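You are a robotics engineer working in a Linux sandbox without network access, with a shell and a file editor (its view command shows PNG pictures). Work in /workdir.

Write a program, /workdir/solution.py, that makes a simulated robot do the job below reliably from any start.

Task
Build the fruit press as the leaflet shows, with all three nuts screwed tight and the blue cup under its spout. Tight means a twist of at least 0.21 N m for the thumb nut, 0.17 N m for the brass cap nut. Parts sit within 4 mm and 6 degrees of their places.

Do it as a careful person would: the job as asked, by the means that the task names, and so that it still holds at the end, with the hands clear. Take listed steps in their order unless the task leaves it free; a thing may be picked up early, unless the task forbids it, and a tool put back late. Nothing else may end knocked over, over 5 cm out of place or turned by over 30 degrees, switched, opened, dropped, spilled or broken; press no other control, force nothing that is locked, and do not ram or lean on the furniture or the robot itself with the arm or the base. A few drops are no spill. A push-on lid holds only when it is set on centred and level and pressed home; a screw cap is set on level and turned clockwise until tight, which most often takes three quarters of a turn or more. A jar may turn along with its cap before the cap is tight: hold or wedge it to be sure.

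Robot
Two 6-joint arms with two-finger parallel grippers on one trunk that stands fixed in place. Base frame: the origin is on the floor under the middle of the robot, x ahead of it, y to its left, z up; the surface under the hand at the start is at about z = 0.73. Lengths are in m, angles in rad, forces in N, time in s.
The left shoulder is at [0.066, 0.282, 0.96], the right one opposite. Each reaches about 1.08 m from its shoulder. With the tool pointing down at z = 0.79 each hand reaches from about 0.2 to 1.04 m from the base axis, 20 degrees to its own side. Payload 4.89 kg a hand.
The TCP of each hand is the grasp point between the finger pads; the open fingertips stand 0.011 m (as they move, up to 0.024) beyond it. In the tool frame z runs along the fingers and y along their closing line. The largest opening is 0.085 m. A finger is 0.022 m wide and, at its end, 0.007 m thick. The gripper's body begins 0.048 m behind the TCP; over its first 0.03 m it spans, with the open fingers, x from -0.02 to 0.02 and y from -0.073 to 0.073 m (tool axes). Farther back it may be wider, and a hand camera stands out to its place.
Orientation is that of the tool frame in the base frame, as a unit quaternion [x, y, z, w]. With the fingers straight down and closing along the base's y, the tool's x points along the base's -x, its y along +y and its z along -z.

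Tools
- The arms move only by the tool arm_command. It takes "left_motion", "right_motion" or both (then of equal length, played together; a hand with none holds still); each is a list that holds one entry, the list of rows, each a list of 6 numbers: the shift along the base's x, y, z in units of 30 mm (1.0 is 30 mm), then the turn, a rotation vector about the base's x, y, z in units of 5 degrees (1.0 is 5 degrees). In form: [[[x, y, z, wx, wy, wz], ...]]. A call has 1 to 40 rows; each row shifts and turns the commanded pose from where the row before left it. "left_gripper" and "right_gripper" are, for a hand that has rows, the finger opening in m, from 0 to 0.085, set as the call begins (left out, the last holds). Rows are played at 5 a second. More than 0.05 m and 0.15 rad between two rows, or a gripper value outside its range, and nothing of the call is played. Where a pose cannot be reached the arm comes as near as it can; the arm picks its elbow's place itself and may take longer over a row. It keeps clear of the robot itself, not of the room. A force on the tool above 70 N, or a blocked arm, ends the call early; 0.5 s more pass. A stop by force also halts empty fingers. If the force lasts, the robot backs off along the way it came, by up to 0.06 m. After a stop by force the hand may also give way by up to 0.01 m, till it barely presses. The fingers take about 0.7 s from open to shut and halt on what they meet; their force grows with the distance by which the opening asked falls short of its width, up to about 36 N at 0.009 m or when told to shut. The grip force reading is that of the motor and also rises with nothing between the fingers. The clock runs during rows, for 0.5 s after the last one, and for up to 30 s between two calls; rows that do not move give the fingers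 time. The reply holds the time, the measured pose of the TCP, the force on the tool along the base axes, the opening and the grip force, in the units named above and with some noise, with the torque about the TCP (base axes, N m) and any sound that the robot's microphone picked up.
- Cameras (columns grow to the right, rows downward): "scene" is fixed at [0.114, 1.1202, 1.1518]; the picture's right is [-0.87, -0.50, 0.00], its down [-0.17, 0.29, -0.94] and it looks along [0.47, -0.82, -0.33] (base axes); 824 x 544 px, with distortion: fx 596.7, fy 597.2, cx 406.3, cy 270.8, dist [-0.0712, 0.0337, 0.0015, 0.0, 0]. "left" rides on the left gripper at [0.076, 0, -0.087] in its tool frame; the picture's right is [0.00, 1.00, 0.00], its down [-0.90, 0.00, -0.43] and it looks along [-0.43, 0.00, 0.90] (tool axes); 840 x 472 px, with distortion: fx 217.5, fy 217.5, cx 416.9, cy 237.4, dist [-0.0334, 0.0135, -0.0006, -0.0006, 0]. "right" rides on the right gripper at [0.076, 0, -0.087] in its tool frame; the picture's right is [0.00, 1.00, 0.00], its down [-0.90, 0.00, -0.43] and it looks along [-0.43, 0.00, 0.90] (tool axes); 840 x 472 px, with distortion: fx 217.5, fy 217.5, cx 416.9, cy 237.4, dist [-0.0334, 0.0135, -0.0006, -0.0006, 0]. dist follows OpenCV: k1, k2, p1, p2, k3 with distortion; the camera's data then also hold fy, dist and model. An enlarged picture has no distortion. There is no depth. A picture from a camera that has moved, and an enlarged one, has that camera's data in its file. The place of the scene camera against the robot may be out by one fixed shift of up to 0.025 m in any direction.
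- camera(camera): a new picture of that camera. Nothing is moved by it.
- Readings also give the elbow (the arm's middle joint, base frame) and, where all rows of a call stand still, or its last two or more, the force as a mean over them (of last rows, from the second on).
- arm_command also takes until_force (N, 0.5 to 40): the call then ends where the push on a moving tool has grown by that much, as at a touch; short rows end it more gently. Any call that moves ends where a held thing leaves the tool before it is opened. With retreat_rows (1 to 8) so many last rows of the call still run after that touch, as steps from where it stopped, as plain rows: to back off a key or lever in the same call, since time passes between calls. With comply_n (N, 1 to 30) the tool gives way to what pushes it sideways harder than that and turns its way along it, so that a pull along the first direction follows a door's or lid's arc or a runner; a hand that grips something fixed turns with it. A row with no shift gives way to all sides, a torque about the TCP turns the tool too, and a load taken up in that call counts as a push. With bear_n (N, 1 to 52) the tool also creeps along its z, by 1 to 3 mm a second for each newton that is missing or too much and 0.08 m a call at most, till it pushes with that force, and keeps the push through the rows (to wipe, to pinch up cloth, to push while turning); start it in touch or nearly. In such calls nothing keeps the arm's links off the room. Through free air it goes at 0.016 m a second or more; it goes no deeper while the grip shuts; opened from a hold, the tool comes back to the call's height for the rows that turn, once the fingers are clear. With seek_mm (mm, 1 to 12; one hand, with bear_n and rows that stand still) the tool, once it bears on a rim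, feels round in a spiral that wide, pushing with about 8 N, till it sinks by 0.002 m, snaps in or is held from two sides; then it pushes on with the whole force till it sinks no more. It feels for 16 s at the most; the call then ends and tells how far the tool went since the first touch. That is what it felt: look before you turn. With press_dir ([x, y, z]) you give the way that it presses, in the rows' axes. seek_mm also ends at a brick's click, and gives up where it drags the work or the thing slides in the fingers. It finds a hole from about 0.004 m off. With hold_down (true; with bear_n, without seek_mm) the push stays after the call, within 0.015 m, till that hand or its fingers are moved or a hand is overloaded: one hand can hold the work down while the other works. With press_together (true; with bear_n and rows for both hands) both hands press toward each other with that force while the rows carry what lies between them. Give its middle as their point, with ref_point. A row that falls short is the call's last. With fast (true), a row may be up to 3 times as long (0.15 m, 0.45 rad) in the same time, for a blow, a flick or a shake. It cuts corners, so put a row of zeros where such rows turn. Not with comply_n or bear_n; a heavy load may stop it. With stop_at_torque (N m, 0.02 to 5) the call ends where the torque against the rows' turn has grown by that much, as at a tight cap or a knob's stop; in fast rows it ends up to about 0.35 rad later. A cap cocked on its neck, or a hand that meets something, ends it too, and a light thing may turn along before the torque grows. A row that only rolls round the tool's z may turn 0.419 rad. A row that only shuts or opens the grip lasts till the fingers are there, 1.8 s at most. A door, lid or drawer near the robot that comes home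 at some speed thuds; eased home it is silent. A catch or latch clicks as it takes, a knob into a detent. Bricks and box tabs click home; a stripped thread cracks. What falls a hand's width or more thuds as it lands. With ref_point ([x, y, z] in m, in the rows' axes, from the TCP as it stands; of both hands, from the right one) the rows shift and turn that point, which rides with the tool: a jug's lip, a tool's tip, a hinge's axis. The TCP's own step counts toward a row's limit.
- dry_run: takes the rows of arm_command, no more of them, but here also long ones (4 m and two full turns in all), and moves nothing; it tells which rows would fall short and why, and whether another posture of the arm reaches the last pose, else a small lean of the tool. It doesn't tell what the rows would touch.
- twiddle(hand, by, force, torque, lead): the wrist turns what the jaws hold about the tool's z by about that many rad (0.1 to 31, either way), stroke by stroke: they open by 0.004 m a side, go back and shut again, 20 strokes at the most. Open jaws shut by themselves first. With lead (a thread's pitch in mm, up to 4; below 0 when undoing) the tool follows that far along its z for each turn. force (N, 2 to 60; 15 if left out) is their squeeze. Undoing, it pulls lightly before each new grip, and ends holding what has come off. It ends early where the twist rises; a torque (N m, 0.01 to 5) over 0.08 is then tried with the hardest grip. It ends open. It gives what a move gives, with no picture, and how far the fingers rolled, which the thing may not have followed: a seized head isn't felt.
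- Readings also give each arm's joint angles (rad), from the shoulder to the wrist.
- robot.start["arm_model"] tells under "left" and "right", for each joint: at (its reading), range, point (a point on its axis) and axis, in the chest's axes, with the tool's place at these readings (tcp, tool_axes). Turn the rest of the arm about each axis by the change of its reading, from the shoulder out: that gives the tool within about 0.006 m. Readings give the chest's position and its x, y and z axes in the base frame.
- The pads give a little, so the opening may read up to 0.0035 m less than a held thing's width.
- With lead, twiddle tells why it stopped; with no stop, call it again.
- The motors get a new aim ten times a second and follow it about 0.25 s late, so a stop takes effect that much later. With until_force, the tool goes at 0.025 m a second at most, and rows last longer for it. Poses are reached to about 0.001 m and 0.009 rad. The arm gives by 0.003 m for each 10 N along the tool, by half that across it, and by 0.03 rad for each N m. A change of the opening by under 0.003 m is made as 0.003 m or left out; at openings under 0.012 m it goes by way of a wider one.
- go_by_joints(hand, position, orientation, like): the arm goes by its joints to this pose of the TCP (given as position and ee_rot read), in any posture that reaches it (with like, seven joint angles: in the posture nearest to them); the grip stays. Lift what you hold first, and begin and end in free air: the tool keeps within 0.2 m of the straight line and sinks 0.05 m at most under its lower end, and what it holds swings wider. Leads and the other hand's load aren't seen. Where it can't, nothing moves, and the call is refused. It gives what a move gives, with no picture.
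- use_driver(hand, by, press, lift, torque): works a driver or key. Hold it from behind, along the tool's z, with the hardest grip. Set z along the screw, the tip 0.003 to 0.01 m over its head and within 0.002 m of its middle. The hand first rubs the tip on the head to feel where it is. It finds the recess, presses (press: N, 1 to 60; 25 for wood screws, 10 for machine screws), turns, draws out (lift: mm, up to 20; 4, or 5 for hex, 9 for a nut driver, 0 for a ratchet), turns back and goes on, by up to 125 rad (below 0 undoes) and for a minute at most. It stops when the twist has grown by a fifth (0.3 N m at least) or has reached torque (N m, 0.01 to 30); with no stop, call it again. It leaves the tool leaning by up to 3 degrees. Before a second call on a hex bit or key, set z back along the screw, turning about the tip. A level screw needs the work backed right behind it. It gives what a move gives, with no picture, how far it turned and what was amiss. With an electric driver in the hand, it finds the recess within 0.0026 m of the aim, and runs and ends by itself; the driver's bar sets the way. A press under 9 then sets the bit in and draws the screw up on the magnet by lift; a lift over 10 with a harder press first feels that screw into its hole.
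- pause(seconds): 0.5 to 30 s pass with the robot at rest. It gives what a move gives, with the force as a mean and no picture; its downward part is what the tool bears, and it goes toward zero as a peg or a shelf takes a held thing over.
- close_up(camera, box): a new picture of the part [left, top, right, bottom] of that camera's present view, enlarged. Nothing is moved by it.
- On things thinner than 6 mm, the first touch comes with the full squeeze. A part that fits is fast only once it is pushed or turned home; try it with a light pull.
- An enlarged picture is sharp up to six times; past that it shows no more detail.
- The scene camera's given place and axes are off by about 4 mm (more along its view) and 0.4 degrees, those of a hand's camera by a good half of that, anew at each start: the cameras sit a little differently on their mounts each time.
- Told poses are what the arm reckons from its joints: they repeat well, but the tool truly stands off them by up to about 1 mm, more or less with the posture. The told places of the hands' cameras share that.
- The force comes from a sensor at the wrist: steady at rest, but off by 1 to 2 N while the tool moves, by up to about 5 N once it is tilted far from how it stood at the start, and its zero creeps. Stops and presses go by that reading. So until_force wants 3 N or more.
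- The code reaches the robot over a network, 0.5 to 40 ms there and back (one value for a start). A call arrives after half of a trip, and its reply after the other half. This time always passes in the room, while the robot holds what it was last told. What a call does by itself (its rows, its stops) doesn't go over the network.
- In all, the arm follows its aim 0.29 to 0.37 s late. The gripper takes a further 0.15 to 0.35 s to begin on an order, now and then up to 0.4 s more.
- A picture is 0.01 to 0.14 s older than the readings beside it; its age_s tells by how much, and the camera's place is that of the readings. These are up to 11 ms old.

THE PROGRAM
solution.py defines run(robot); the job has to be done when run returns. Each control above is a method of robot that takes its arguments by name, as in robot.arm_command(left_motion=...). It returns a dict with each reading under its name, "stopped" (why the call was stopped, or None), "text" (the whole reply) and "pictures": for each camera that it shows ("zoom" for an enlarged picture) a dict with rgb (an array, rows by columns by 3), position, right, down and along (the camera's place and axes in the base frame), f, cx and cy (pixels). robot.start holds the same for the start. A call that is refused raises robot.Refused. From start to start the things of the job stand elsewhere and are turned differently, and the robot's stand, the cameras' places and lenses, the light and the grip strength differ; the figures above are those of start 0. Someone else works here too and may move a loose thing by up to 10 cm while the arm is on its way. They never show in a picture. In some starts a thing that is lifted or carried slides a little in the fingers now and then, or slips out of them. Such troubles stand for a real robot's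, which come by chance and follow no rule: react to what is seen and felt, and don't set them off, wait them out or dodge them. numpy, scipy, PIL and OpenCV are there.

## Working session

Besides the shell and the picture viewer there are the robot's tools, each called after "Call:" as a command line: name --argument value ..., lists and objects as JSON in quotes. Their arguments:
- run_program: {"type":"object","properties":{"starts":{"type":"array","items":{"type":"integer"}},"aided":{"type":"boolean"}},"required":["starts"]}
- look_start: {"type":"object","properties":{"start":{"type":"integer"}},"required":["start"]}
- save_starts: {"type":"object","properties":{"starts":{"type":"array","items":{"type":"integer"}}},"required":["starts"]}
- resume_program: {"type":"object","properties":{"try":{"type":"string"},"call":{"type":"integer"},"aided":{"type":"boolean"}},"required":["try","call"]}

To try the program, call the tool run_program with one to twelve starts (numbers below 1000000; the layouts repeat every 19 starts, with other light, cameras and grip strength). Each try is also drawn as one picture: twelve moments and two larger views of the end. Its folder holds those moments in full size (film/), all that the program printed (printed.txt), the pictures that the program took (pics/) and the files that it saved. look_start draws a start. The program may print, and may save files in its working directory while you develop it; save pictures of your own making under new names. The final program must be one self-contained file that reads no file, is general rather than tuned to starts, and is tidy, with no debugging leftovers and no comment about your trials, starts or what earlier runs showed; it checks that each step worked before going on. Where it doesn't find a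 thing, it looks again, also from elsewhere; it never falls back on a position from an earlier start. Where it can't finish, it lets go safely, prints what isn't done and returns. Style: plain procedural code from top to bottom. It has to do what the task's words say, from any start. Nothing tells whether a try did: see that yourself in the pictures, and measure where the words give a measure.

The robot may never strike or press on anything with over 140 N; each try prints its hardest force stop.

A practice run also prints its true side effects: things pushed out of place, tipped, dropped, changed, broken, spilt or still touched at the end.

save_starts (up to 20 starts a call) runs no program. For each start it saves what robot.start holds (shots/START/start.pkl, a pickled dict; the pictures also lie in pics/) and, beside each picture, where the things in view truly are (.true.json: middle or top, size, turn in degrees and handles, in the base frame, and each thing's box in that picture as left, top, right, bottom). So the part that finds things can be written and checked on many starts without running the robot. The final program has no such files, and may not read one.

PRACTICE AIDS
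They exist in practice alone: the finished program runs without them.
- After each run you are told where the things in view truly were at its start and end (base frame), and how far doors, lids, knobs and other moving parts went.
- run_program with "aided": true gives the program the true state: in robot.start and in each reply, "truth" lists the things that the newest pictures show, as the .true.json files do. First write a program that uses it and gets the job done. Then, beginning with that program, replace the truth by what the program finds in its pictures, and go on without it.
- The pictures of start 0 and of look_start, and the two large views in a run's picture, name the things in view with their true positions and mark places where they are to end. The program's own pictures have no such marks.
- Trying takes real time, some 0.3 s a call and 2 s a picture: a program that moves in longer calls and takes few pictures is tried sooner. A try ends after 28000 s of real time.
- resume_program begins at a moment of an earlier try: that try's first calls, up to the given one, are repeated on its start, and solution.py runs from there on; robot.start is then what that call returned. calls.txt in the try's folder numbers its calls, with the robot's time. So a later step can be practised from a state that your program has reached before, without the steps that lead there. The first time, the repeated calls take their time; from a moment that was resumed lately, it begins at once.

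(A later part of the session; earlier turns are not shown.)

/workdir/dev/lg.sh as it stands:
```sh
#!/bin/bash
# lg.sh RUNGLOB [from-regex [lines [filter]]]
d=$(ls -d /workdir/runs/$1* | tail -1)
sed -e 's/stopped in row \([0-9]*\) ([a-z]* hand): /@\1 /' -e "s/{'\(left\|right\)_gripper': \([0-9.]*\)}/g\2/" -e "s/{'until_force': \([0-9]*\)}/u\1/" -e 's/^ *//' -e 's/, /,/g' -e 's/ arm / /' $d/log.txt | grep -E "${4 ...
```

Call:
run_program --starts '[26,27,29,30,31,32,33,34,35,37,39,41]'

```text
start 26: the program ran to its end; ended at 1501 s after 637 calls; force stops 0; side effects: none; picture: runs/036_start26/film.png
truly, at the start (base frame, m): fruit press stand middle [0.558, 0.148, 0.846], turned 158.0 degrees; tasting cup middle [0.398, 0.422, 0.762], turned -16.0 degrees; juice pan middle [0.612, 0.533, 0.746], turned -90.0 degrees; basket floor middle [0.442, 0.553, 0.745], turned -90.0 degrees; wooden stave middle [0.428, -0.06, 0.779], turned -93.0 degrees; wooden stave middle [0.425, -0.116, 0.779], turned -93.0 degrees; wooden stave middle [0.422, -0.172, 0.779], turned -93.0 degrees; wooden stave middle [0.419, -0.228, 0.779], turned -93.0 degrees; wooden stave middle [0.416, -0.284, 0.779], turned -93.0 degrees; wooden stave middle [0.498, -0.064, 0.779], turned -93.0 degrees; wooden stave middle [0.495, -0.12, 0.779], turned -93.0 degrees; wooden stave middle [0.492, -0.176, 0.779], turned -93.0 degrees; wooden stave middle [0.489, -0.232, 0.779], turned -93.0 degrees; wooden stave middle [0.486, -0.288, 0.779], turned -93.0 degrees; basket hoop middle [0.515, 0.377, 0.745], turned -90.0 degrees; press plunger middle [0.675, 0.355, 0.78], turned 116.0 degrees
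truly, at the end (base frame, m): fruit press stand middle [0.558, 0.148, 0.846], turned 158.0 degrees; tasting cup middle [0.605, 0.264, 0.757], turned 22.0 degrees; juice pan middle [0.566, 0.167, 0.811], turned 158.0 degrees; basket floor middle [0.559, 0.147, 0.814], turned -165.0 degrees; wooden stave middle [0.541, 0.1, 0.853], turned -21.0 degrees; wooden stave middle [0.517, 0.12, 0.853], turned -57.0 degrees; wooden stave middle [0.598, 0.115, 0.853], turned 51.0 degrees; wooden stave middle [0.52, 0.178, 0.853], turned 51.0 degrees; wooden stave middle [0.546, 0.195, 0.853], turned 15.0 degrees; wooden stave middle [0.571, 0.099, 0.853], turned 17.0 degrees; wooden stave middle [0.509, 0.149, 0.853], turned -93.0 degrees; wooden stave middle [0.609, 0.144, 0.853], turned -93.0 degrees; wooden stave middle [0.601, 0.174, 0.853], turned -57.0 degrees; wooden stave middle [0.577, 0.194, 0.853], turned -21.0 degrees; basket hoop middle [0.559, 0.147, 0.891], turned -125.0 degrees; press plunger middle [0.559, 0.147, 0.87], turned 77.0 degrees
Setback: the stave does not go down to its place.
Setback: the plunger is not where it should be.
Setback: the fingers did not get round the handwheel.
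Setback: the fingers did not get round the handwheel.
Setback: the fingers did not get round the handwheel.

start 27: the program ran to its end; ended at 1550 s after 706 calls; force stops 0; side effects: none; picture: runs/036_start27/film.png
truly, at the start (base frame, m): fruit press stand middle [0.503, 0.244, 0.846], turned 161.0 degrees; tasting cup middle [0.365, 0.45, 0.762], turned -90.0 degrees; juice pan middle [0.562, 0.633, 0.746], turned -90.0 degrees; basket floor middle [0.392, 0.653, 0.745], turned -90.0 degrees; wooden stave middle [0.38, 0.03, 0.779], turned -95.0 degrees; wooden stave middle [0.375, -0.026, 0.779], turned -95.0 degrees; wooden stave middle [0.371, -0.082, 0.779], turned -95.0 degrees; wooden stave middle [0.366, -0.138, 0.779], turned -95.0 degrees; wooden stave middle [0.362, -0.194, 0.779], turned -95.0 degrees; wooden stave middle [0.449, 0.024, 0.779], turned -95.0 degrees; wooden stave middle [0.445, -0.032, 0.779], turned -95.0 degrees; wooden stave middle [0.441, -0.087, 0.779], turned -95.0 degrees; wooden stave middle [0.436, -0.143, 0.779], turned -95.0 degrees; wooden stave middle [0.432, -0.199, 0.779], turned -95.0 degrees; basket hoop middle [0.465, 0.477, 0.745], turned -90.0 degrees; press plunger middle [0.607, 0.47, 0.78], turned -90.0 degrees
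truly, at the end (base frame, m): fruit press stand middle [0.503, 0.244, 0.846], turned 161.0 degrees; tasting cup middle [0.544, 0.362, 0.757], turned -50.0 degrees; juice pan middle [0.51, 0.263, 0.811], turned 160.0 degrees; basket floor middle [0.503, 0.244, 0.814], turned -167.0 degrees; wooden stave middle [0.484, 0.198, 0.853], turned -22.0 degrees; wooden stave middle [0.46, 0.218, 0.853], turned -57.0 degrees; wooden stave middle [0.454, 0.248, 0.853], turned -94.0 degrees; wooden stave middle [0.465, 0.276, 0.853], turned 49.0 degrees; wooden stave middle [0.491, 0.293, 0.853], turned 14.0 degrees; wooden stave middle [0.514, 0.198, 0.853], turned 13.0 degrees; wooden stave middle [0.541, 0.211, 0.853], turned 49.0 degrees; wooden stave middle [0.553, 0.24, 0.853], turned -93.0 degrees; wooden stave middle [0.546, 0.27, 0.853], turned 122.0 degrees; wooden stave middle [0.522, 0.291, 0.853], turned -22.0 degrees; basket hoop middle [0.503, 0.245, 0.891], turned -128.0 degrees; press plunger middle [0.505, 0.247, 0.87], turned -114.0 degrees
Setback: the stave does not go down to its place.
Setback: the stave does not go down to its place.
Setback: the stave does not go down to its place.

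start 29: the program ran to its end; ended at 1331 s after 513 calls; force stops 0; side effects: none; picture: runs/036_start29/film.png
truly, at the start (base frame, m): fruit press stand middle [0.472, 0.144, 0.846], turned -158.0 degrees; tasting cup middle [0.395, 0.397, 0.762], turned -95.0 degrees; juice pan middle [0.609, 0.561, 0.746], turned -95.0 degrees; basket floor middle [0.441, 0.597, 0.745], turned -95.0 degrees; wooden stave middle [0.42, -0.053, 0.779], turned -90.0 degrees; wooden stave middle [0.42, -0.109, 0.779], turned -90.0 degrees; wooden stave middle [0.42, -0.165, 0.779], turned -90.0 degrees; wooden stave middle [0.42, -0.221, 0.779], turned -90.0 degrees; wooden stave middle [0.42, -0.277, 0.779], turned -90.0 degrees; wooden stave middle [0.49, -0.053, 0.779], turned -90.0 degrees; wooden stave middle [0.49, -0.109, 0.779], turned -90.0 degrees; wooden stave middle [0.49, -0.165, 0.779], turned -90.0 degrees; wooden stave middle [0.49, -0.221, 0.779], turned -90.0 degrees; wooden stave middle [0.49, -0.277, 0.779], turned -90.0 degrees; basket hoop middle [0.498, 0.415, 0.745], turned -95.0 degrees; press plunger middle [0.615, 0.413, 0.78], turned -95.0 degrees
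truly, at the end (base frame, m): fruit press stand middle [0.472, 0.144, 0.846], turned -158.0 degrees; tasting cup middle [0.426, 0.262, 0.757], turned -179.0 degrees; juice pan middle [0.464, 0.165, 0.811], turned -158.0 degrees; basket floor middle [0.473, 0.145, 0.814], turned -123.0 degrees; wooden stave middle [0.491, 0.098, 0.853], turned 21.0 degrees; wooden stave middle [0.515, 0.119, 0.853], turned 57.0 degrees; wooden stave middle [0.523, 0.148, 0.853], turned -85.0 degrees; wooden stave middle [0.423, 0.143, 0.853], turned -87.0 degrees; wooden stave middle [0.431, 0.173, 0.853], turned 57.0 degrees; wooden stave middle [0.46, 0.098, 0.853], turned -15.0 degrees; wooden stave middle [0.435, 0.114, 0.853], turned -51.0 degrees; wooden stave middle [0.51, 0.177, 0.853], turned -51.0 degrees; wooden stave middle [0.486, 0.194, 0.853], turned -14.0 degrees; wooden stave middle [0.454, 0.192, 0.853], turned 22.0 degrees; basket hoop middle [0.472, 0.145, 0.891], turned -138.0 degrees; press plunger middle [0.472, 0.143, 0.87], turned -130.0 degrees

start 30: the program ran to its end; ended at 1011 s after 506 calls; force stops 0; side effects: none; picture: runs/036_start30/film.png
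truly, at the start (base frame, m): fruit press stand middle [0.544, 0.188, 0.846], turned -16.0 degrees; tasting cup middle [0.398, 0.485, 0.762], turned -119.0 degrees; juice pan middle [0.613, 0.586, 0.746], turned -92.0 degrees; basket floor middle [0.443, 0.612, 0.745], turned -92.0 degrees; wooden stave middle [0.42, -0.003, 0.779], turned -90.0 degrees; wooden stave middle [0.42, -0.059, 0.779], turned -90.0 degrees; wooden stave middle [0.42, -0.115, 0.779], turned -90.0 degrees; wooden stave middle [0.42, -0.171, 0.779], turned -90.0 degrees; wooden stave middle [0.42, -0.227, 0.779], turned -90.0 degrees; wooden stave middle [0.49, -0.003, 0.779], turned -90.0 degrees; wooden stave middle [0.49, -0.059, 0.779], turned -90.0 degrees; wooden stave middle [0.49, -0.115, 0.779], turned -90.0 degrees; wooden stave middle [0.49, -0.171, 0.779], turned -90.0 degrees; wooden stave middle [0.49, -0.227, 0.779], turned -90.0 degrees; basket hoop middle [0.51, 0.433, 0.745], turned -92.0 degrees; press plunger middle [0.661, 0.418, 0.78], turned 84.0 degrees
truly, at the end (base frame, m): fruit press stand middle [0.545, 0.196, 0.846], turned -16.0 degrees; tasting cup middle [0.511, 0.075, 0.757], turned 105.0 degrees; juice pan middle [0.539, 0.176, 0.811], turned -16.0 degrees; basket floor middle [0.545, 0.197, 0.814], turned -159.0 degrees; wooden stave middle [0.559, 0.245, 0.853], turned -15.0 degrees; wooden stave middle [0.585, 0.228, 0.853], turned -51.0 degrees; wooden stave middle [0.504, 0.224, 0.853], turned 57.0 degrees; wooden stave middle [0.588, 0.169, 0.853], turned 57.0 degrees; wooden stave middle [0.563, 0.15, 0.853], turned 20.0 degrees; wooden stave middle [0.528, 0.243, 0.853], turned 21.0 degrees; wooden stave middle [0.595, 0.2, 0.853], turned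 -87.0 degrees; wooden stave middle [0.496, 0.194, 0.853], turned -87.0 degrees; wooden stave middle [0.508, 0.166, 0.853], turned -51.0 degrees; wooden stave middle [0.532, 0.149, 0.853], turned -16.0 degrees; basket hoop middle [0.547, 0.198, 0.891], turned -123.0 degrees; press plunger middle [0.545, 0.198, 0.87], turned 45.0 degrees
Setback: the cup is not where it should be.
Setback: the left arm has no way there.
Setback: the thumb nut cannot be put back.
Setback: the thumb nut cannot be put back.
Setback: the thumb nut cannot be put back.
Setback: the thumb nut cannot be put back.
Setback: the thumb nut cannot be put back.
Setback: the thumb nut cannot be put back.
GIVEUP 17
Setback: the thumb nut cannot be put back.
Setback: the left arm has no way there.

start 31: the program ran to its end; ended at 1404 s after 563 calls; force stops 0; side effects: none; picture: runs/036_start31/film.png
truly, at the start (base frame, m): fruit press stand middle [0.494, 0.248, 0.846], turned -86.0 degrees; tasting cup middle [0.359, 0.455, 0.762], turned -90.0 degrees; juice pan middle [0.555, 0.639, 0.746], turned -90.0 degrees; basket floor middle [0.385, 0.658, 0.745], turned -90.0 degrees; wooden stave middle [0.37, 0.047, 0.779], turned -90.0 degrees; wooden stave middle [0.37, -0.009, 0.779], turned -90.0 degrees; wooden stave middle [0.37, -0.065, 0.779], turned -90.0 degrees; wooden stave middle [0.37, -0.121, 0.779], turned -90.0 degrees; wooden stave middle [0.37, -0.177, 0.779], turned -90.0 degrees; wooden stave middle [0.44, 0.047, 0.779], turned -90.0 degrees; wooden stave middle [0.44, -0.009, 0.779], turned -90.0 degrees; wooden stave middle [0.44, -0.065, 0.779], turned -90.0 degrees; wooden stave middle [0.44, -0.121, 0.779], turned -90.0 degrees; wooden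 stave middle [0.44, -0.177, 0.779], turned -90.0 degrees; basket hoop middle [0.458, 0.482, 0.745], turned -90.0 degrees; press plunger middle [0.6, 0.476, 0.78], turned -90.0 degrees
truly, at the end (base frame, m): fruit press stand middle [0.495, 0.249, 0.846], turned -86.0 degrees; tasting cup middle [0.37, 0.24, 0.757], turned -116.0 degrees; juice pan middle [0.474, 0.247, 0.811], turned -86.0 degrees; basket floor middle [0.496, 0.249, 0.814], turned 130.0 degrees; wooden stave middle [0.545, 0.252, 0.853], turned -86.0 degrees; wooden stave middle [0.538, 0.223, 0.853], turned 58.0 degrees; wooden stave middle [0.509, 0.297, 0.853], turned -14.0 degrees; wooden stave middle [0.483, 0.201, 0.853], turned -14.0 degrees; wooden stave middle [0.457, 0.217, 0.853], turned -49.0 degrees; wooden stave middle [0.535, 0.281, 0.853], turned -51.0 degrees; wooden stave middle [0.514, 0.203, 0.853], turned 22.0 degrees; wooden stave middle [0.478, 0.295, 0.853], turned 22.0 degrees; wooden stave middle [0.454, 0.276, 0.853], turned 58.0 degrees; wooden stave middle [0.446, 0.247, 0.853], turned -86.0 degrees; basket hoop middle [0.495, 0.249, 0.891], turned -172.0 degrees; press plunger middle [0.496, 0.252, 0.87], turned -104.0 degrees
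Setback: the handwheel does not go down to its place.

start 32: the program ran to its end; ended at 1289 s after 501 calls; force stops 0; side effects: none; picture: runs/036_start32/film.png
truly, at the start (base frame, m): fruit press stand middle [0.523, 0.27, 0.846], turned -170.0 degrees; tasting cup middle [0.404, 0.473, 0.762], turned -89.0 degrees; juice pan middle [0.597, 0.66, 0.746], turned -89.0 degrees; basket floor middle [0.427, 0.676, 0.745], turned -89.0 degrees; wooden stave middle [0.419, 0.0, 0.779], turned -90.0 degrees; wooden stave middle [0.419, -0.056, 0.779], turned -90.0 degrees; wooden stave middle [0.419, -0.112, 0.779], turned -90.0 degrees; wooden stave middle [0.419, -0.168, 0.779], turned -90.0 degrees; wooden stave middle [0.419, -0.224, 0.779], turned -90.0 degrees; wooden stave middle [0.489, 0.001, 0.779], turned -90.0 degrees; wooden stave middle [0.489, -0.055, 0.779], turned -90.0 degrees; wooden stave middle [0.489, -0.111, 0.779], turned -90.0 degrees; wooden stave middle [0.489, -0.167, 0.779], turned -90.0 degrees; wooden stave middle [0.489, -0.223, 0.779], turned -90.0 degrees; basket hoop middle [0.503, 0.502, 0.745], turned -89.0 degrees; press plunger middle [0.65, 0.509, 0.78], turned -95.0 degrees
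truly, at the end (base frame, m): fruit press stand middle [0.523, 0.27, 0.846], turned -171.0 degrees; tasting cup middle [0.502, 0.393, 0.757], turned -20.0 degrees; juice pan middle [0.52, 0.29, 0.811], turned -171.0 degrees; basket floor middle [0.524, 0.269, 0.814], turned -136.0 degrees; wooden stave middle [0.531, 0.221, 0.853], turned 8.0 degrees; wooden stave middle [0.5, 0.225, 0.853], turned -28.0 degrees; wooden stave middle [0.572, 0.261, 0.853], turned 80.0 degrees; wooden stave middle [0.475, 0.278, 0.853], turned 80.0 degrees; wooden stave middle [0.49, 0.305, 0.853], turned 44.0 degrees; wooden stave middle [0.558, 0.234, 0.853], turned 44.0 degrees; wooden stave middle [0.479, 0.247, 0.853], turned -64.0 degrees; wooden stave middle [0.568, 0.291, 0.853], turned -64.0 degrees; wooden stave middle [0.547, 0.314, 0.853], turned -30.0 degrees; wooden stave middle [0.518, 0.318, 0.853], turned 8.0 degrees; basket hoop middle [0.521, 0.27, 0.891], turned -110.0 degrees; press plunger middle [0.524, 0.269, 0.87], turned -117.0 degrees
Setback: the fingers did not get round the thumb nut.

start 33: the program ran to its end; ended at 1379 s after 572 calls; force stops 0; side effects: none; picture: runs/036_start33/film.png
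truly, at the start (base frame, m): fruit press stand middle [0.417, 0.189, 0.846], turned -3.0 degrees; tasting cup middle [0.351, 0.359, 0.762], turned -92.0 degrees; juice pan middle [0.554, 0.535, 0.746], turned -92.0 degrees; basket floor middle [0.385, 0.561, 0.745], turned -92.0 degrees; wooden stave middle [0.377, -0.027, 0.779], turned -91.0 degrees; wooden stave middle [0.376, -0.083, 0.779], turned -91.0 degrees; wooden stave middle [0.375, -0.138, 0.779], turned -91.0 degrees; wooden stave middle [0.374, -0.194, 0.779], turned -91.0 degrees; wooden stave middle [0.373, -0.25, 0.779], turned -91.0 degrees; wooden stave middle [0.447, -0.028, 0.779], turned -91.0 degrees; wooden stave middle [0.446, -0.084, 0.779], turned -91.0 degrees; wooden stave middle [0.445, -0.14, 0.779], turned -91.0 degrees; wooden stave middle [0.444, -0.196, 0.779], turned -91.0 degrees; wooden stave middle [0.443, -0.252, 0.779], turned -91.0 degrees; basket hoop middle [0.452, 0.382, 0.745], turned -92.0 degrees; press plunger middle [0.594, 0.37, 0.78], turned -92.0 degrees
truly, at the end (base frame, m): fruit press stand middle [0.417, 0.189, 0.846], turned -3.0 degrees; tasting cup middle [0.409, 0.064, 0.757], turned 160.0 degrees; juice pan middle [0.416, 0.168, 0.811], turned -4.0 degrees; basket floor middle [0.418, 0.189, 0.814], turned -111.0 degrees; wooden stave middle [0.421, 0.239, 0.853], turned -3.0 degrees; wooden stave middle [0.392, 0.231, 0.853], turned 33.0 degrees; wooden stave middle [0.372, 0.207, 0.853], turned 69.0 degrees; wooden stave middle [0.465, 0.171, 0.853], turned 70.0 degrees; wooden stave middle [0.445, 0.148, 0.853], turned 34.0 degrees; wooden stave middle [0.449, 0.228, 0.853], turned -39.0 degrees; wooden stave middle [0.466, 0.203, 0.853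], turned -75.0 degrees; wooden stave middle [0.37, 0.176, 0.853], turned -75.0 degrees; wooden stave middle [0.387, 0.151, 0.853], turned -39.0 degrees; wooden stave middle [0.416, 0.14, 0.853], turned -5.0 degrees; basket hoop middle [0.417, 0.189, 0.891], turned -125.0 degrees; press plunger middle [0.418, 0.19, 0.87], turned -123.0 degrees

start 34: the program ran to its end; ended at 1316 s after 488 calls; force stops 0; side effects: none; picture: runs/036_start34/film.png
truly, at the start (base frame, m): fruit press stand middle [0.515, 0.254, 0.846], turned -90.0 degrees; tasting cup middle [0.356, 0.478, 0.762], turned -88.0 degrees; juice pan middle [0.547, 0.668, 0.746], turned -88.0 degrees; basket floor middle [0.376, 0.682, 0.745], turned -88.0 degrees; wooden stave middle [0.382, 0.048, 0.779], turned -94.0 degrees; wooden stave middle [0.378, -0.008, 0.779], turned -94.0 degrees; wooden stave middle [0.375, -0.064, 0.779], turned -94.0 degrees; wooden stave middle [0.371, -0.12, 0.779], turned -94.0 degrees; wooden stave middle [0.367, -0.175, 0.779], turned -94.0 degrees; wooden stave middle [0.452, 0.044, 0.779], turned -94.0 degrees; wooden stave middle [0.448, -0.012, 0.779], turned -94.0 degrees; wooden stave middle [0.445, -0.068, 0.779], turned -94.0 degrees; wooden stave middle [0.441, -0.124, 0.779], turned -94.0 degrees; wooden stave middle [0.437, -0.18, 0.779], turned -94.0 degrees; basket hoop middle [0.455, 0.508, 0.745], turned -88.0 degrees; press plunger middle [0.598, 0.506, 0.78], turned -88.0 degrees
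truly, at the end (base frame, m): fruit press stand middle [0.515, 0.254, 0.846], turned -90.0 degrees; tasting cup middle [0.389, 0.253, 0.757], turned -118.0 degrees; juice pan middle [0.493, 0.254, 0.811], turned -89.0 degrees; basket floor middle [0.514, 0.255, 0.814], turned 126.0 degrees; wooden stave middle [0.564, 0.254, 0.853], turned -92.0 degrees; wooden stave middle [0.554, 0.225, 0.853], turned 53.0 degrees; wooden stave middle [0.529, 0.208, 0.853], turned 18.0 degrees; wooden stave middle [0.498, 0.207, 0.853], turned -17.0 degrees; wooden stave middle [0.473, 0.225, 0.853], turned -53.0 degrees; wooden stave middle [0.555, 0.283, 0.853], turned -55.0 degrees; wooden stave middle [0.53, 0.301, 0.853], turned -18.0 degrees; wooden stave middle [0.499, 0.302, 0.853], turned 18.0 degrees; wooden stave middle [0.474, 0.284, 0.853], turned 54.0 degrees; wooden stave middle [0.463, 0.255, 0.853], turned -90.0 degrees; basket hoop middle [0.513, 0.256, 0.891], turned -172.0 degrees; press plunger middle [0.515, 0.257, 0.87], turned -118.0 degrees
Setback: the hoop is not where it should be.

start 35: the program ran to its end; ended at 1431 s after 556 calls; force stops 0; side effects: none; picture: runs/036_start35/film.png
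truly, at the start (base frame, m): fruit press stand middle [0.543, 0.247, 0.846], turned 86.0 degrees; tasting cup middle [0.447, 0.468, 0.762], turned -90.0 degrees; juice pan middle [0.645, 0.65, 0.746], turned -90.0 degrees; basket floor middle [0.475, 0.671, 0.745], turned -90.0 degrees; wooden stave middle [0.47, 0.047, 0.779], turned -90.0 degrees; wooden stave middle [0.47, -0.009, 0.779], turned -90.0 degrees; wooden stave middle [0.47, -0.065, 0.779], turned -90.0 degrees; wooden stave middle [0.47, -0.121, 0.779], turned -90.0 degrees; wooden stave middle [0.47, -0.177, 0.779], turned -90.0 degrees; wooden stave middle [0.54, 0.047, 0.779], turned -90.0 degrees; wooden stave middle [0.54, -0.009, 0.779], turned -90.0 degrees; wooden stave middle [0.54, -0.065, 0.779], turned -90.0 degrees; wooden stave middle [0.54, -0.121, 0.779], turned -90.0 degrees; wooden stave middle [0.54, -0.177, 0.779], turned -90.0 degrees; basket hoop middle [0.547, 0.494, 0.745], turned -90.0 degrees; press plunger middle [0.689, 0.487, 0.78], turned -90.0 degrees
truly, at the end (base frame, m): fruit press stand middle [0.543, 0.247, 0.846], turned 86.0 degrees; tasting cup middle [0.669, 0.239, 0.757], turned -125.0 degrees; juice pan middle [0.565, 0.245, 0.811], turned 85.0 degrees; basket floor middle [0.545, 0.247, 0.814], turned 122.0 degrees; wooden stave middle [0.496, 0.251, 0.853], turned -94.0 degrees; wooden stave middle [0.507, 0.279, 0.853], turned 50.0 degrees; wooden stave middle [0.533, 0.296, 0.853], turned 14.0 degrees; wooden stave middle [0.557, 0.199, 0.853], turned 14.0 degrees; wooden stave middle [0.587, 0.273, 0.853], turned -57.0 degrees; wooden stave middle [0.503, 0.221, 0.853], turned 122.0 degrees; wooden stave middle [0.527, 0.201, 0.853], turned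 -21.0 degrees; wooden stave middle [0.563, 0.293, 0.853], turned -22.0 degrees; wooden stave middle [0.584, 0.215, 0.853], turned 50.0 degrees; wooden stave middle [0.595, 0.244, 0.853], turned 87.0 degrees; basket hoop middle [0.544, 0.247, 0.891], turned -64.0 degrees; press plunger middle [0.545, 0.246, 0.87], turned -109.0 degrees
Setback: the stave does not go down to its place.

start 37: the program ran to its end; ended at 1421 s after 528 calls; force stops 1, the hardest at 70 N; side effects: none; picture: runs/036_start37/film.png
truly, at the start (base frame, m): fruit press stand middle [0.518, 0.147, 0.846], turned 160.0 degrees; tasting cup middle [0.349, 0.397, 0.762], turned -38.0 degrees; juice pan middle [0.562, 0.533, 0.746], turned -90.0 degrees; basket floor middle [0.392, 0.553, 0.745], turned -90.0 degrees; wooden stave middle [0.365, -0.074, 0.779], turned -87.0 degrees; wooden stave middle [0.367, -0.13, 0.779], turned -87.0 degrees; wooden stave middle [0.37, -0.186, 0.779], turned -87.0 degrees; wooden stave middle [0.373, -0.241, 0.779], turned -87.0 degrees; wooden stave middle [0.376, -0.297, 0.779], turned -87.0 degrees; wooden stave middle [0.434, -0.07, 0.779], turned -87.0 degrees; wooden stave middle [0.437, -0.126, 0.779], turned -87.0 degrees; wooden stave middle [0.44, -0.182, 0.779], turned -87.0 degrees; wooden stave middle [0.443, -0.238, 0.779], turned -87.0 degrees; wooden stave middle [0.446, -0.294, 0.779], turned -87.0 degrees; basket hoop middle [0.465, 0.377, 0.745], turned -90.0 degrees; press plunger middle [0.607, 0.37, 0.78], turned -90.0 degrees
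truly, at the end (base frame, m): fruit press stand middle [0.518, 0.147, 0.846], turned 160.0 degrees; tasting cup middle [0.561, 0.264, 0.757], turned 2.0 degrees; juice pan middle [0.526, 0.167, 0.811], turned 161.0 degrees; basket floor middle [0.52, 0.147, 0.814], turned -164.0 degrees; wooden stave middle [0.503, 0.1, 0.853], turned -19.0 degrees; wooden stave middle [0.533, 0.099, 0.853], turned 16.0 degrees; wooden stave middle [0.558, 0.118, 0.853], turned 52.0 degrees; wooden stave middle [0.481, 0.178, 0.853], turned 52.0 degrees; wooden stave middle [0.537, 0.193, 0.853], turned -20.0 degrees; wooden stave middle [0.479, 0.119, 0.853], turned -56.0 degrees; wooden stave middle [0.47, 0.148, 0.853], turned -92.0 degrees; wooden stave middle [0.568, 0.146, 0.853], turned -92.0 degrees; wooden stave middle [0.562, 0.175, 0.853], turned -57.0 degrees; wooden stave middle [0.506, 0.195, 0.853], turned 17.0 degrees; basket hoop middle [0.518, 0.148, 0.891], turned -112.0 degrees; press plunger middle [0.521, 0.148, 0.87], turned -119.0 degrees
Setback: the thumb nut is not where it should be.
Setback: the fingers did not get round the handwheel.
Setback: the fingers did not get round the handwheel.
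Setback: the fingers did not get round the handwheel.

start 39: the program ran to its end; ended at 487 s after 282 calls; force stops 0; side effects: none; picture: runs/036_start39/film.png
truly, at the start (base frame, m): fruit press stand middle [0.671, 0.154, 0.846], turned -92.0 degrees; tasting cup middle [0.515, 0.35, 0.762], turned -90.0 degrees; juice pan middle [0.712, 0.533, 0.746], turned -90.0 degrees; basket floor middle [0.542, 0.553, 0.745], turned -90.0 degrees; wooden stave middle [0.521, -0.053, 0.779], turned -94.0 degrees; wooden stave middle [0.518, -0.109, 0.779], turned -94.0 degrees; wooden stave middle [0.514, -0.165, 0.779], turned -94.0 degrees; wooden stave middle [0.51, -0.22, 0.779], turned -94.0 degrees; wooden stave middle [0.507, -0.276, 0.779], turned -94.0 degrees; wooden stave middle [0.591, -0.057, 0.779], turned -94.0 degrees; wooden stave middle [0.588, -0.113, 0.779], turned -94.0 degrees; wooden stave middle [0.584, -0.169, 0.779], turned -94.0 degrees; wooden stave middle [0.58, -0.225, 0.779], turned -94.0 degrees; wooden stave middle [0.577, -0.281, 0.779], turned -94.0 degrees; basket hoop middle [0.615, 0.377, 0.745], turned -90.0 degrees; press plunger middle [0.757, 0.37, 0.78], turned -90.0 degrees
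truly, at the end (base frame, m): fruit press stand middle [0.671, 0.154, 0.846], turned -92.0 degrees; tasting cup middle [0.546, 0.159, 0.757], turned -107.0 degrees; juice pan middle [0.649, 0.155, 0.811], turned -93.0 degrees; basket floor middle [0.67, 0.154, 0.814], turned 156.0 degrees; wooden stave middle [0.72, 0.149, 0.853], turned 84.0 degrees; wooden stave middle [0.707, 0.12, 0.853], turned 48.0 degrees; wooden stave middle [0.514, -0.165, 0.779], turned -94.0 degrees; wooden stave middle [0.51, -0.22, 0.779], turned -94.0 degrees; wooden stave middle [0.507, -0.276, 0.779], turned -94.0 degrees; wooden stave middle [0.713, 0.178, 0.853], turned -60.0 degrees; wooden stave middle [0.588, -0.113, 0.779], turned -94.0 degrees; wooden stave middle [0.584, -0.169, 0.779], turned -94.0 degrees; wooden stave middle [0.58, -0.225, 0.779], turned -94.0 degrees; wooden stave middle [0.577, -0.281, 0.779], turned -94.0 degrees; basket hoop middle [0.615, 0.377, 0.745], turned -90.0 degrees; press plunger middle [0.757, 0.37, 0.78], turned -90.0 degrees
Setback: the stave does not go down to its place.
Setback: the stave does not go down to its place.
Setback: neither hand can bring the stave to its place.
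Setback: neither hand can bring the stave to its place.
Setback: neither hand can bring the stave to its place.
Setback: neither hand can bring the stave to its place.
Setback: neither hand can bring the stave to its place.
Setback: neither hand can bring the stave to its place.
Setback: neither hand can bring the stave to its place.
GIVEUP 6

start 41: the program ran to its end; ended at 1367 s after 535 calls; force stops 0; side effects: none; picture: runs/036_start41/film.png
truly, at the start (base frame, m): fruit press stand middle [0.455, 0.154, 0.846], turned 165.0 degrees; tasting cup middle [0.347, 0.357, 0.762], turned -93.0 degrees; juice pan middle [0.554, 0.528, 0.746], turned -93.0 degrees; basket floor middle [0.386, 0.558, 0.745], turned -93.0 degrees; wooden stave middle [0.364, -0.073, 0.779], turned -86.0 degrees; wooden stave middle [0.368, -0.129, 0.779], turned -86.0 degrees; wooden stave middle [0.372, -0.185, 0.779], turned -86.0 degrees; wooden stave middle [0.376, -0.241, 0.779], turned -86.0 degrees; wooden stave middle [0.38, -0.297, 0.779], turned -86.0 degrees; wooden stave middle [0.433, -0.068, 0.779], turned -86.0 degrees; wooden stave middle [0.437, -0.124, 0.779], turned -86.0 degrees; wooden stave middle [0.442, -0.18, 0.779], turned -86.0 degrees; wooden stave middle [0.446, -0.236, 0.779], turned -86.0 degrees; wooden stave middle [0.45, -0.292, 0.779], turned -86.0 degrees; basket hoop middle [0.448, 0.378, 0.745], turned -93.0 degrees; press plunger middle [0.59, 0.362, 0.78], turned -93.0 degrees
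truly, at the end (base frame, m): fruit press stand middle [0.455, 0.154, 0.846], turned 165.0 degrees; tasting cup middle [0.486, 0.275, 0.757], turned -33.0 degrees; juice pan middle [0.461, 0.174, 0.811], turned 166.0 degrees; basket floor middle [0.456, 0.154, 0.814], turned -158.0 degrees; wooden stave middle [0.444, 0.106, 0.853], turned -14.0 degrees; wooden stave middle [0.475, 0.107, 0.853], turned 22.0 degrees; wooden stave middle [0.499, 0.127, 0.853], turned 58.0 degrees; wooden stave middle [0.415, 0.181, 0.853], turned 58.0 degrees; wooden stave middle [0.438, 0.2, 0.853], turned 22.0 degrees; wooden stave middle [0.418, 0.122, 0.853], turned -49.0 degrees; wooden stave middle [0.407, 0.15, 0.853], turned -86.0 degrees; wooden stave middle [0.507, 0.158, 0.853], turned -87.0 degrees; wooden stave middle [0.494, 0.185, 0.853], turned -50.0 degrees; wooden stave middle [0.468, 0.202, 0.853], turned -15.0 degrees; basket hoop middle [0.456, 0.154, 0.891], turned -120.0 degrees; press plunger middle [0.457, 0.153, 0.87], turned -122.0 degrees
Setback: the thumb nut is not where it should be.
Setback: the fingers did not get round the handwheel.
Setback: the fingers did not get round the handwheel.
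```

```bash
cd /workdir && for d in runs/036_*; do echo "$d: $(grep -E 'SETBACK|GIVEUP|DONE|FAIL' $d/log.txt | sed -e 's/SETBACK the //' -e 's/call //' | uniq | cut -c1-60 | tr '\n' ';')"; grep -E '^ *(nut|cup) ' $d/log.txt | tr '\n' ' ' | sed 's/ | [^]]*//g'; echo; done; grep -h "70 N\|above 70\|blocked" runs/036_*/log.txt | cut -c1-300
```

```text
runs/036_start26: stave does not go down to its place 258;plunger is not where it should be 473;fingers did not get round the handwheel 572;fingers did not get round the handwheel 579;fingers did not get round the handwheel 586;DONE True;
cup [0.3972, 0.4224, 0.7351] 0.0   nut True [-1.0 0.0 0.2]   nut True [-0.8 0.4 0.4]   nut True [0.4 -0.1 -0.4]   cup [-0.3 -0.4 0.0] 0.79 
runs/036_start27: stave does not go down to its place 297;stave does not go down to its place 354;stave does not go down to its place 431;DONE True;
cup [0.3655, 0.4502, 0.7351] 0.0   nut True [-0.6 -0.4 -0.2]   nut True [-0.5 -0.2 -0.1]   nut True [0.1 0.9 -0.5]   cup [-0.2 -0.2 0.0] 0.8 
runs/036_start29: DONE True;
cup [0.3959, 0.3973, 0.7349] 0.0   nut True [-0.1 -0.5 -0.4]   nut True [-0.5 0.4 -0.4]   nut True [-0.3 -0.3 0.4]   cup [1.3 1.5 0.0] 0.84 
runs/036_start30: cup is not where it should be 68;left arm has no way there 503;thumb nut cannot be put back 503;GIVEUP 17 thumb nut;
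cup [0.3982, 0.4855, 0.7351] 0.0   nut True [-1.3 0.6 0.7] 
runs/036_start31: handwheel does not go down to its place 507;DONE True;
cup [0.3581, 0.4547, 0.735] 0.0   nut True [-1.5 -0.7 0.9]   nut True [0.9 -0.3 -0.4]   nut True [-0.3 -0.1 -0.0]   cup [-0.3 0.3 0.0] 0.81 
runs/036_start32: fingers did not get round the thumb nut 404;DONE True;
cup [0.404, 0.4724, 0.7355] 0.0   nut True [-0.0 0.8 0.0]   nut True [0.2 -0.5 -0.0]   nut True [0.1 -0.0 -0.1]   cup [0.2 -0.3 0.0] 0.85 
runs/036_start33: DONE True;
cup [0.3511, 0.3584, 0.7353] 0.0   nut True [-1.1 0.6 -0.1]   nut True [-0.7 0.6 -0.1]   nut True [0.1 0.6 0.2]   cup [-0.7 -0.4 0.0] 0.75 
runs/036_start34: hoop is not where it should be 312;DONE True;
cup [0.3559, 0.4776, 0.7351] 0.0   nut True [0.6 0.1 -0.1]   nut True [-0.7 0.7 0.2]   nut True [-0.2 0.1 0.1]   cup [-0.2 0.5 0.0] 0.84 
runs/036_start35: stave does not go down to its place 217;DONE True;
cup [0.4473, 0.4676, 0.7347] 0.0   nut True [0.2 -0.0 -0.2]   nut True [-0.2 1.0 0.5]   nut True [-0.2 -0.1 -0.3]   cup [0.2 0.9 0.0] 0.83 
runs/036_start37: thumb nut is not where it should be 427;fingers did not get round the handwheel 463;fingers did not get round the handwheel 470;fingers did not get round the handwheel 477;DONE True;
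cup [0.3492, 0.3966, 0.7351] 0.0   nut True [-0.5 0.4 -0.4]   nut True [-0.6 0.9 -0.1]   nut True [0.0 0.2 -0.4]   cup [-0.1 -0.4 0.0] 0.82 
runs/036_start39: stave does not go down to its place 157;stave does not go down to its place 214;SETBACK neither hand can bring the stave to its place 281;GIVEUP 6 stave;
cup [0.5154, 0.3512, 0.7353] 0.0 
runs/036_start41: thumb nut is not where it should be 444;fingers did not get round the handwheel 480;fingers did not get round the handwheel 487;DONE True;
cup [0.3474, 0.3572, 0.7352] 0.0   nut True [-1.2 -0.0 0.2]   nut True [-0.8 0.3 0.2]   nut True [0.4 0.1 -0.8]   cup [-1.0 0.1 0.0] 0.82 
    #571 1222s arm l n=9 {'until_force': 4} [0.5928, -0.1088, 0.7933] F [-0.3, 0.1, 0.9] w 0.0445 0.1 stopped in row 4 (left hand): the arm was blocked (forearm on something outside)
    #577 1229s arm l n=2  [0.5908, -0.0962, 0.7866] F [0.0, -0.3, 1.2] w 0.0445 0.0 stopped in row 2 (left hand): the arm was blocked
    #578 1230s arm l n=9 {'until_force': 4} [0.5924, -0.1006, 0.7839] F [0.3, -0.2, 0.6] w 0.0445 0.1 stopped in row 6 (left hand): the arm was blocked (forearm on something outside)
    #584 1240s arm l n=2  [0.5926, -0.0975, 0.7887] F [-0.1, -0.4, 1.3] w 0.0445 0.0 stopped in row 2 (left hand): the arm was blocked
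    #585 1242s arm l n=9 {'until_force': 4} [0.5925, -0.1, 0.7871] F [0.0, 0.1, 0.9] w 0.0445 0.1 stopped in row 5 (left hand): the arm was blocked (forearm on something outside)
    #403 650s arm l n=8 {'until_force': 4} [0.7006, 0.0507, 0.7892] F [-0.1, -0.7, -0.5] w 0.0441 0.1 stopped in row 7 (left hand): the arm was blocked (forearm on something outside)
    #93 189s arm l n=6 {'until_force': 4} [0.3435, 0.5879, 0.7728] F [-0.1, 0.4, 0.0] w 0.0109 0.0 stopped in row 6 (left hand): the force on the tool passed its limit at 70 N (the readings are from after the stop)
    #416 772s twi l n=0 {'hand': 'left', 'by': np.float64(31.0), 'force': 25, 'torque': 0.3, 'lead': 1.25} [0.6175, 0.1114, 0.9819] F [1.1, -0.4, 0.0] w 0.0449 0.0  stops so far: 1, the hardest at 70 N fingers rolled: 18.326 strokes: 7
    #417 840s twi l n=0 {'hand': 'left', 'by': np.float64(31.0), 'force': 25, 'torque': 0.3, 'lead': 1.25} [0.6176, 0.1112, 0.9793] F [0.4, -0.5, 0.0] w 0.0449 0.0  stops so far: 1, the hardest at 70 N fingers rolled: 15.708 strokes: 6
    #418 879s twi l n=0 {'hand': 'left', 'by': np.float64(31.0), 'force': 25, 'torque': 0.3, 'lead': 1.25} [0.6182, 0.1114, 0.9795] F [0.1, -0.7, 0.0] w 0.0449 0.0 the twist at the wrist rose to the torque asked for stops so far: 1, the hardest at 70 N fingers rolled: 3.578 strokes: 4 stopped: the t
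    #448 1005s twi l n=0 {'hand': 'left', 'by': np.float64(31.0), 'force': 25, 'torque': 0.3, 'lead': 1.25} [0.4182, 0.1824, 0.988] F [0.4, -0.5, 0.4] w 0.0449 0.0  stops so far: 1, the hardest at 70 N fingers rolled: 18.326 strokes: 7
    #449 1072s twi l n=0 {'hand': 'left', 'by': np.float64(31.0), 'force': 25, 'torque': 0.3, 'lead': 1.25} [0.4186, 0.183, 0.9863] F [0.4, -0.1, -0.4] w 0.0435 0.0  stops so far: 1, the hardest at 70 N fingers rolled: 15.708 strokes: 6
    #450 1120s twi l n=0 {'hand': 'left', 'by': np.float64(31.0), 'force': 25, 'torque': 0.3, 'lead': 1.25} [0.4184, 0.1828, 0.9854] F [0.5, -0.4, -0.2] w 0.0428 0.1 the twist at the wrist rose to the torque asked for stops so far: 1, the hardest at 70 N fingers rolled: 6.37 strokes: 5 stopped: the 
    #462 1137s arm l n=9 {'until_force': 4} [0.5325, -0.0971, 0.7854] F [1.0, 0.3, -0.5] w 0.0459 0.0 stopped in row 3 (left hand): the arm was blocked (forearm on something outside)
    #469 1146s arm l n=8 {'until_force': 4} [0.533, -0.1048, 0.7919] F [0.1, -0.3, -0.3] w 0.0459 0.1 stopped in row 3 (left hand): the arm was blocked (forearm on something outside)
    #475 1156s arm l n=2  [0.5305, -0.0942, 0.7854] F [0.1, -0.6, 0.3] w 0.0459 0.0 stopped in row 2 (left hand): the arm was blocked
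    #476 1158s arm l n=8 {'until_force': 4} [0.5314, -0.0949, 0.7845] F [0.0, -0.5, 0.2] w 0.0459 0.0 stopped in row 3 (left hand): the arm was blocked (forearm on something outside)
    #517 1302s twi l n=0 {'hand': 'left', 'by': np.float64(31.0), 'force': 25, 'torque': 0.25, 'lead': 1.0} [0.5202, 0.147, 1.0489] F [0.0, -0.8, 0.0] w 0.0371 0.1  hardest press of base, trunk or arm so far: 80 N stops so far: 5, the hardest at 70 N fingers rolled: 18.326 strokes: 7
    #518 1368s twi l n=0 {'hand': 'left', 'by': np.float64(31.0), 'force': 25, 'torque': 0.25, 'lead': 1.0} [0.5194, 0.1471, 1.047] F [0.1, -1.1, 0.4] w 0.036 0.0  hardest press of base, trunk or arm so far: 80 N stops so far: 5, the hardest at 70 N fingers rolled: 15.708 strokes: 6
    #519 1406s twi l n=0 {'hand': 'left', 'by': np.float64(31.0), 'force': 25, 'torque': 0.25, 'lead': 1.0} [0.5195, 0.147, 1.0465] F [0.3, -0.6, -0.2] w 0.0364 0.1 the twist at the wrist rose to the torque asked for hardest press of base, trunk or arm so far: 80 N stops so far: 5, the hardest at 70
```

```bash
cd /workdir && W=150 bash dev/lg.sh 036_start39 'STEP 2 ' 130 'STEP|==|support|hold|down|misfit|SETBACK|measured|levelled'
```

```text
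STEP 2 after call 85 real 260
== floor left call 85 rolls -0.06 -1.38
measured floor [-0.2 -0.0 0.1 | 0.4 -0.0 -0.2] 0.48 z 5.05
levelled [-0.2 -0.1 0.3 | 0.0 0.0 -0.2] 0.47
hold [-0.3 0.1 -0.4 | -0.1 -0.1 0.3] 0.52 [-0.3 0.1 -0.4 | -0.1 -0.1 0.3] 0.52
support pan [-0.6 0.5 0.0 | 0.0 0.0 0.0] 0.66
down [0.0 -0.0 -0.1 | 0.2 -0.2 0.1]
measured floor [0.5 0.3 0.5 | -0.0 0.1 -0.2] 0.44 z 74.52
levelled [0.5 0.3 0.5 | 0.0 0.0 -0.2] 0.44
misfit floor 0.18
STEP 3 after call 106 real 304
== stave 9 left call 106 rolls -1.05 -1.42
measured stave 9 [-0.6 0.5 0.7 | 0.1 -0.2 0.2] 0.85 z 5.67
levelled [-0.8 0.3 0.7 | 0.0 0.0 0.2] 0.85
hold [0.4 1.4 2.5 | -0.6 0.0 -0.0] 0.82 [0.4 1.4 2.5 | -0.6 0.0 -0.0] 0.82
support floor [0.1 -0.1 0.0 | 0.0 0.0 -0.0] 0.41
down [0.2 0.1 3.3 | 0.1 -0.5 0.0]
hold [-0.2 0.3 1.8 | -0.5 0.0 -0.0] 0.81 [-0.2 0.3 1.7 | -0.4 0.0 -0.0] 0.81
support floor [-0.7 -0.8 0.0 | 0.0 0.0 -0.3] 0.43
down [0.3 0.2 6.1 | 0.3 -0.3 -0.2]
hold [0.1 0.5 -1.7 | 1.3 -0.1 0.0] 0.84 [0.1 0.4 -1.8 | 1.3 -0.1 0.0] 0.84
support floor [-0.9 0.2 0.0 | 0.0 0.0 0.2] 0.42
down [0.6 0.1 4.2 | 0.1 -0.5 -0.4]
hold [0.3 0.1 -0.6 | 0.3 -0.0 0.0] 0.84 [0.3 0.1 -0.6 | 0.3 -0.0 0.0] 0.84
support floor [-0.0 -0.7 0.0 | 0.0 0.0 -0.7] 0.41
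down [1.0 0.2 3.5 | -0.1 -0.3 -0.1]
hold [-0.3 -0.2 0.3 | -0.1 0.0 -0.0] 0.85 [-0.3 -0.2 0.2 | -0.1 0.0 -0.0] 0.84
support floor [-0.1 -0.1 0.0 | 0.0 0.0 -0.2] 0.41
down [0.8 0.2 3.6 | 0.2 -0.1 0.0]
hold [0.1 0.1 0.6 | -0.1 0.0 -0.0] 0.82 [0.1 0.0 0.5 | -0.1 0.0 -0.0] 0.83
support floor [0.3 -0.3 0.0 | 0.0 0.0 -0.4] 0.42
down [0.8 0.6 4.3 | 0.2 -0.6 -0.2]
SETBACK the stave does not go down to its place call 157
hold [-0.1 -0.7 -3.2 | 0.9 -0.1 0.0] 0.82 [-0.1 -0.7 -3.2 | 0.9 -0.1 0.0] 0.81
down [0.1 -0.2 1.6 | 0.2 -0.1 -0.1]
== stave 9 left call 164 rolls -1.04 -1.44
measured stave 9 [0.1 -0.1 -1.4 | -0.0 -0.1 -0.0] 0.85 z 5.91
levelled [-0.2 -0.3 -1.3 | -0.2 0.1 -0.1] 0.85
hold [0.3 1.5 3.5 | -0.8 0.1 0.0] 0.8 [0.3 1.5 3.5 | -0.8 0.1 0.0] 0.8
support floor [-0.1 0.3 0.0 | 0.0 0.0 0.0] 0.42
down [0.6 0.9 4.6 | 0.3 -0.3 -0.2]
hold [0.3 -0.5 -1.0 | 0.3 -0.0 0.0] 0.82 [0.3 -0.9 -2.0 | -0.1 0.0 -0.0] 0.83
support floor [0.4 -0.5 0.0 | 0.0 0.0 -0.3] 0.4
down [0.5 0.5 3.5 | 0.1 -0.6 -0.0]
hold [-0.2 -0.1 0.1 | -0.1 0.0 -0.0] 0.84 [-0.2 -0.1 -0.0 | -0.0 0.0 -0.0] 0.84
support floor [-0.2 0.0 0.0 | 0.0 0.0 -0.2] 0.42
down [0.6 0.6 3.7 | 0.3 -0.8 0.1]
hold [0.1 0.4 -0.4 | 0.1 -0.0 0.0] 0.83 [0.1 0.4 -0.4 | 0.1 -0.0 0.0] 0.83
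support floor [0.4 -0.2 0.0 | 0.0 0.0 -0.7] 0.43
down [1.1 0.5 3.1 | 0.2 -0.8 0.3]
hold [-0.2 0.1 1.3 | -0.3 0.0 -0.0] 0.79 [-0.2 0.1 1.2 | -0.3 0.0 -0.0] 0.79
support floor [0.3 -0.0 0.0 | 0.0 0.0 0.1] 0.42
down [1.0 0.5 4.5 | 0.1 -0.7 0.1]
hold [-0.2 0.2 0.7 | -0.1 0.0 -0.0] 0.79 [-0.2 0.2 0.7 | -0.1 0.0 -0.0] 0.79
support floor [0.8 0.1 0.0 | 0.0 0.0 -1.1] 0.41
down [0.8 0.2 5.3 | 0.3 -0.9 0.2]
SETBACK the stave does not go down to its place call 214
hold [0.1 1.3 -4.4 | -1.0 0.1 0.0] 0.88 [0.1 1.3 -4.4 | -1.0 0.1 0.0] 0.88
down [0.7 -0.2 -0.5 | 0.0 0.8 0.0]
== stave 9 left call 221 rolls 2.09 1.67
measured stave 9 [0.1 0.4 0.4 | -0.0 -1.0 0.1] 0.78 z 5.84
levelled [-0.1 0.4 0.4 | -0.0 -0.8 0.1] 0.78
hold [0.3 -0.6 0.3 | 0.1 -0.0 -0.0] 0.75 [0.3 -0.6 0.4 | 0.1 -0.0 -0.0] 0.75
support floor [-0.3 -0.2 0.0 | 0.0 0.0 -1.0] 0.46
down [0.7 -0.1 0.8 | -0.1 0.7 0.2]
measured stave 9 [-0.2 0.8 1.5 | 0.1 0.3 0.5] 0.82 z 80.51
levelled [0.2 0.8 1.5 | 0.0 0.0 0.3] 0.78
misfit stave 9 0.44
STEP 4 after call 241 real 581
== stave 8 left call 241 rolls -0.98 1.07
measured stave 8 [-0.4 0.3 0.1 | 0.1 -0.2 0.3] 0.85 z 5.06
levelled [-0.7 0.1 0.1 | 0.0 0.0 0.3] 0.85
hold [-0.5 -0.2 0.2 | -0.2 0.2 0.0] 0.82 [-0.5 -0.2 0.2 | -0.2 0.2 0.0] 0.82
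support floor [-1.4 0.9 0.0 | 0.0 0.0 0.4] 0.46
down [0.9 -0.8 0.3 | 0.4 0.5 0.2]
measured stave 8 [0.6 0.0 1.2 | 0.4 0.3 0.6] 0.82 z 80.21
levelled [1.1 -0.5 1.3 | 0.0 0.0 0.1] 0.71
misfit stave 8 0.44
STEP 5 after call 261 real 623
== stave 4 left call 261 rolls -1.1 -0.89
measured stave 4 [-0.8 1.0 0.6 | 0.1 -0.1 0.2] 0.86 z 5.56
levelled [-0.9 0.8 0.6 | 0.0 0.0 0.2] 0.86
hold [-0.1 0.7 1.1 | -0.0 -0.0 -0.0] 0.71 [0.5 -0.2 -1.5 | -1.0 -0.6 -0.0] 0.66
support floor [0.1 0.8 0.0 | 0.0 0.0 0.5] 0.48
down [-0.0 0.1 1.7 | 0.3 -0.8 0.2]
measured stave 4 [1.7 -0.1 0.3 | 0.6 -0.9 0.1] 0.78 z 79.33
levelled [0.7 -1.2 0.5 | 0.0 0.0 -0.4] 0.57
misfit stave 4 0.37
STEP 6 after call 281 real 663
SETBACK neither hand can bring the stave to its place call 281
SETBACK neither hand can bring the stave to its place call 281
SETBACK neither hand can bring the stave to its place call 281
SETBACK neither hand can bring the stave to its place call 281
SETBACK neither hand can bring the stave to its place call 281
SETBACK neither hand can bring the stave to its place call 281
SETBACK neither hand can bring the stave to its place call 281
```

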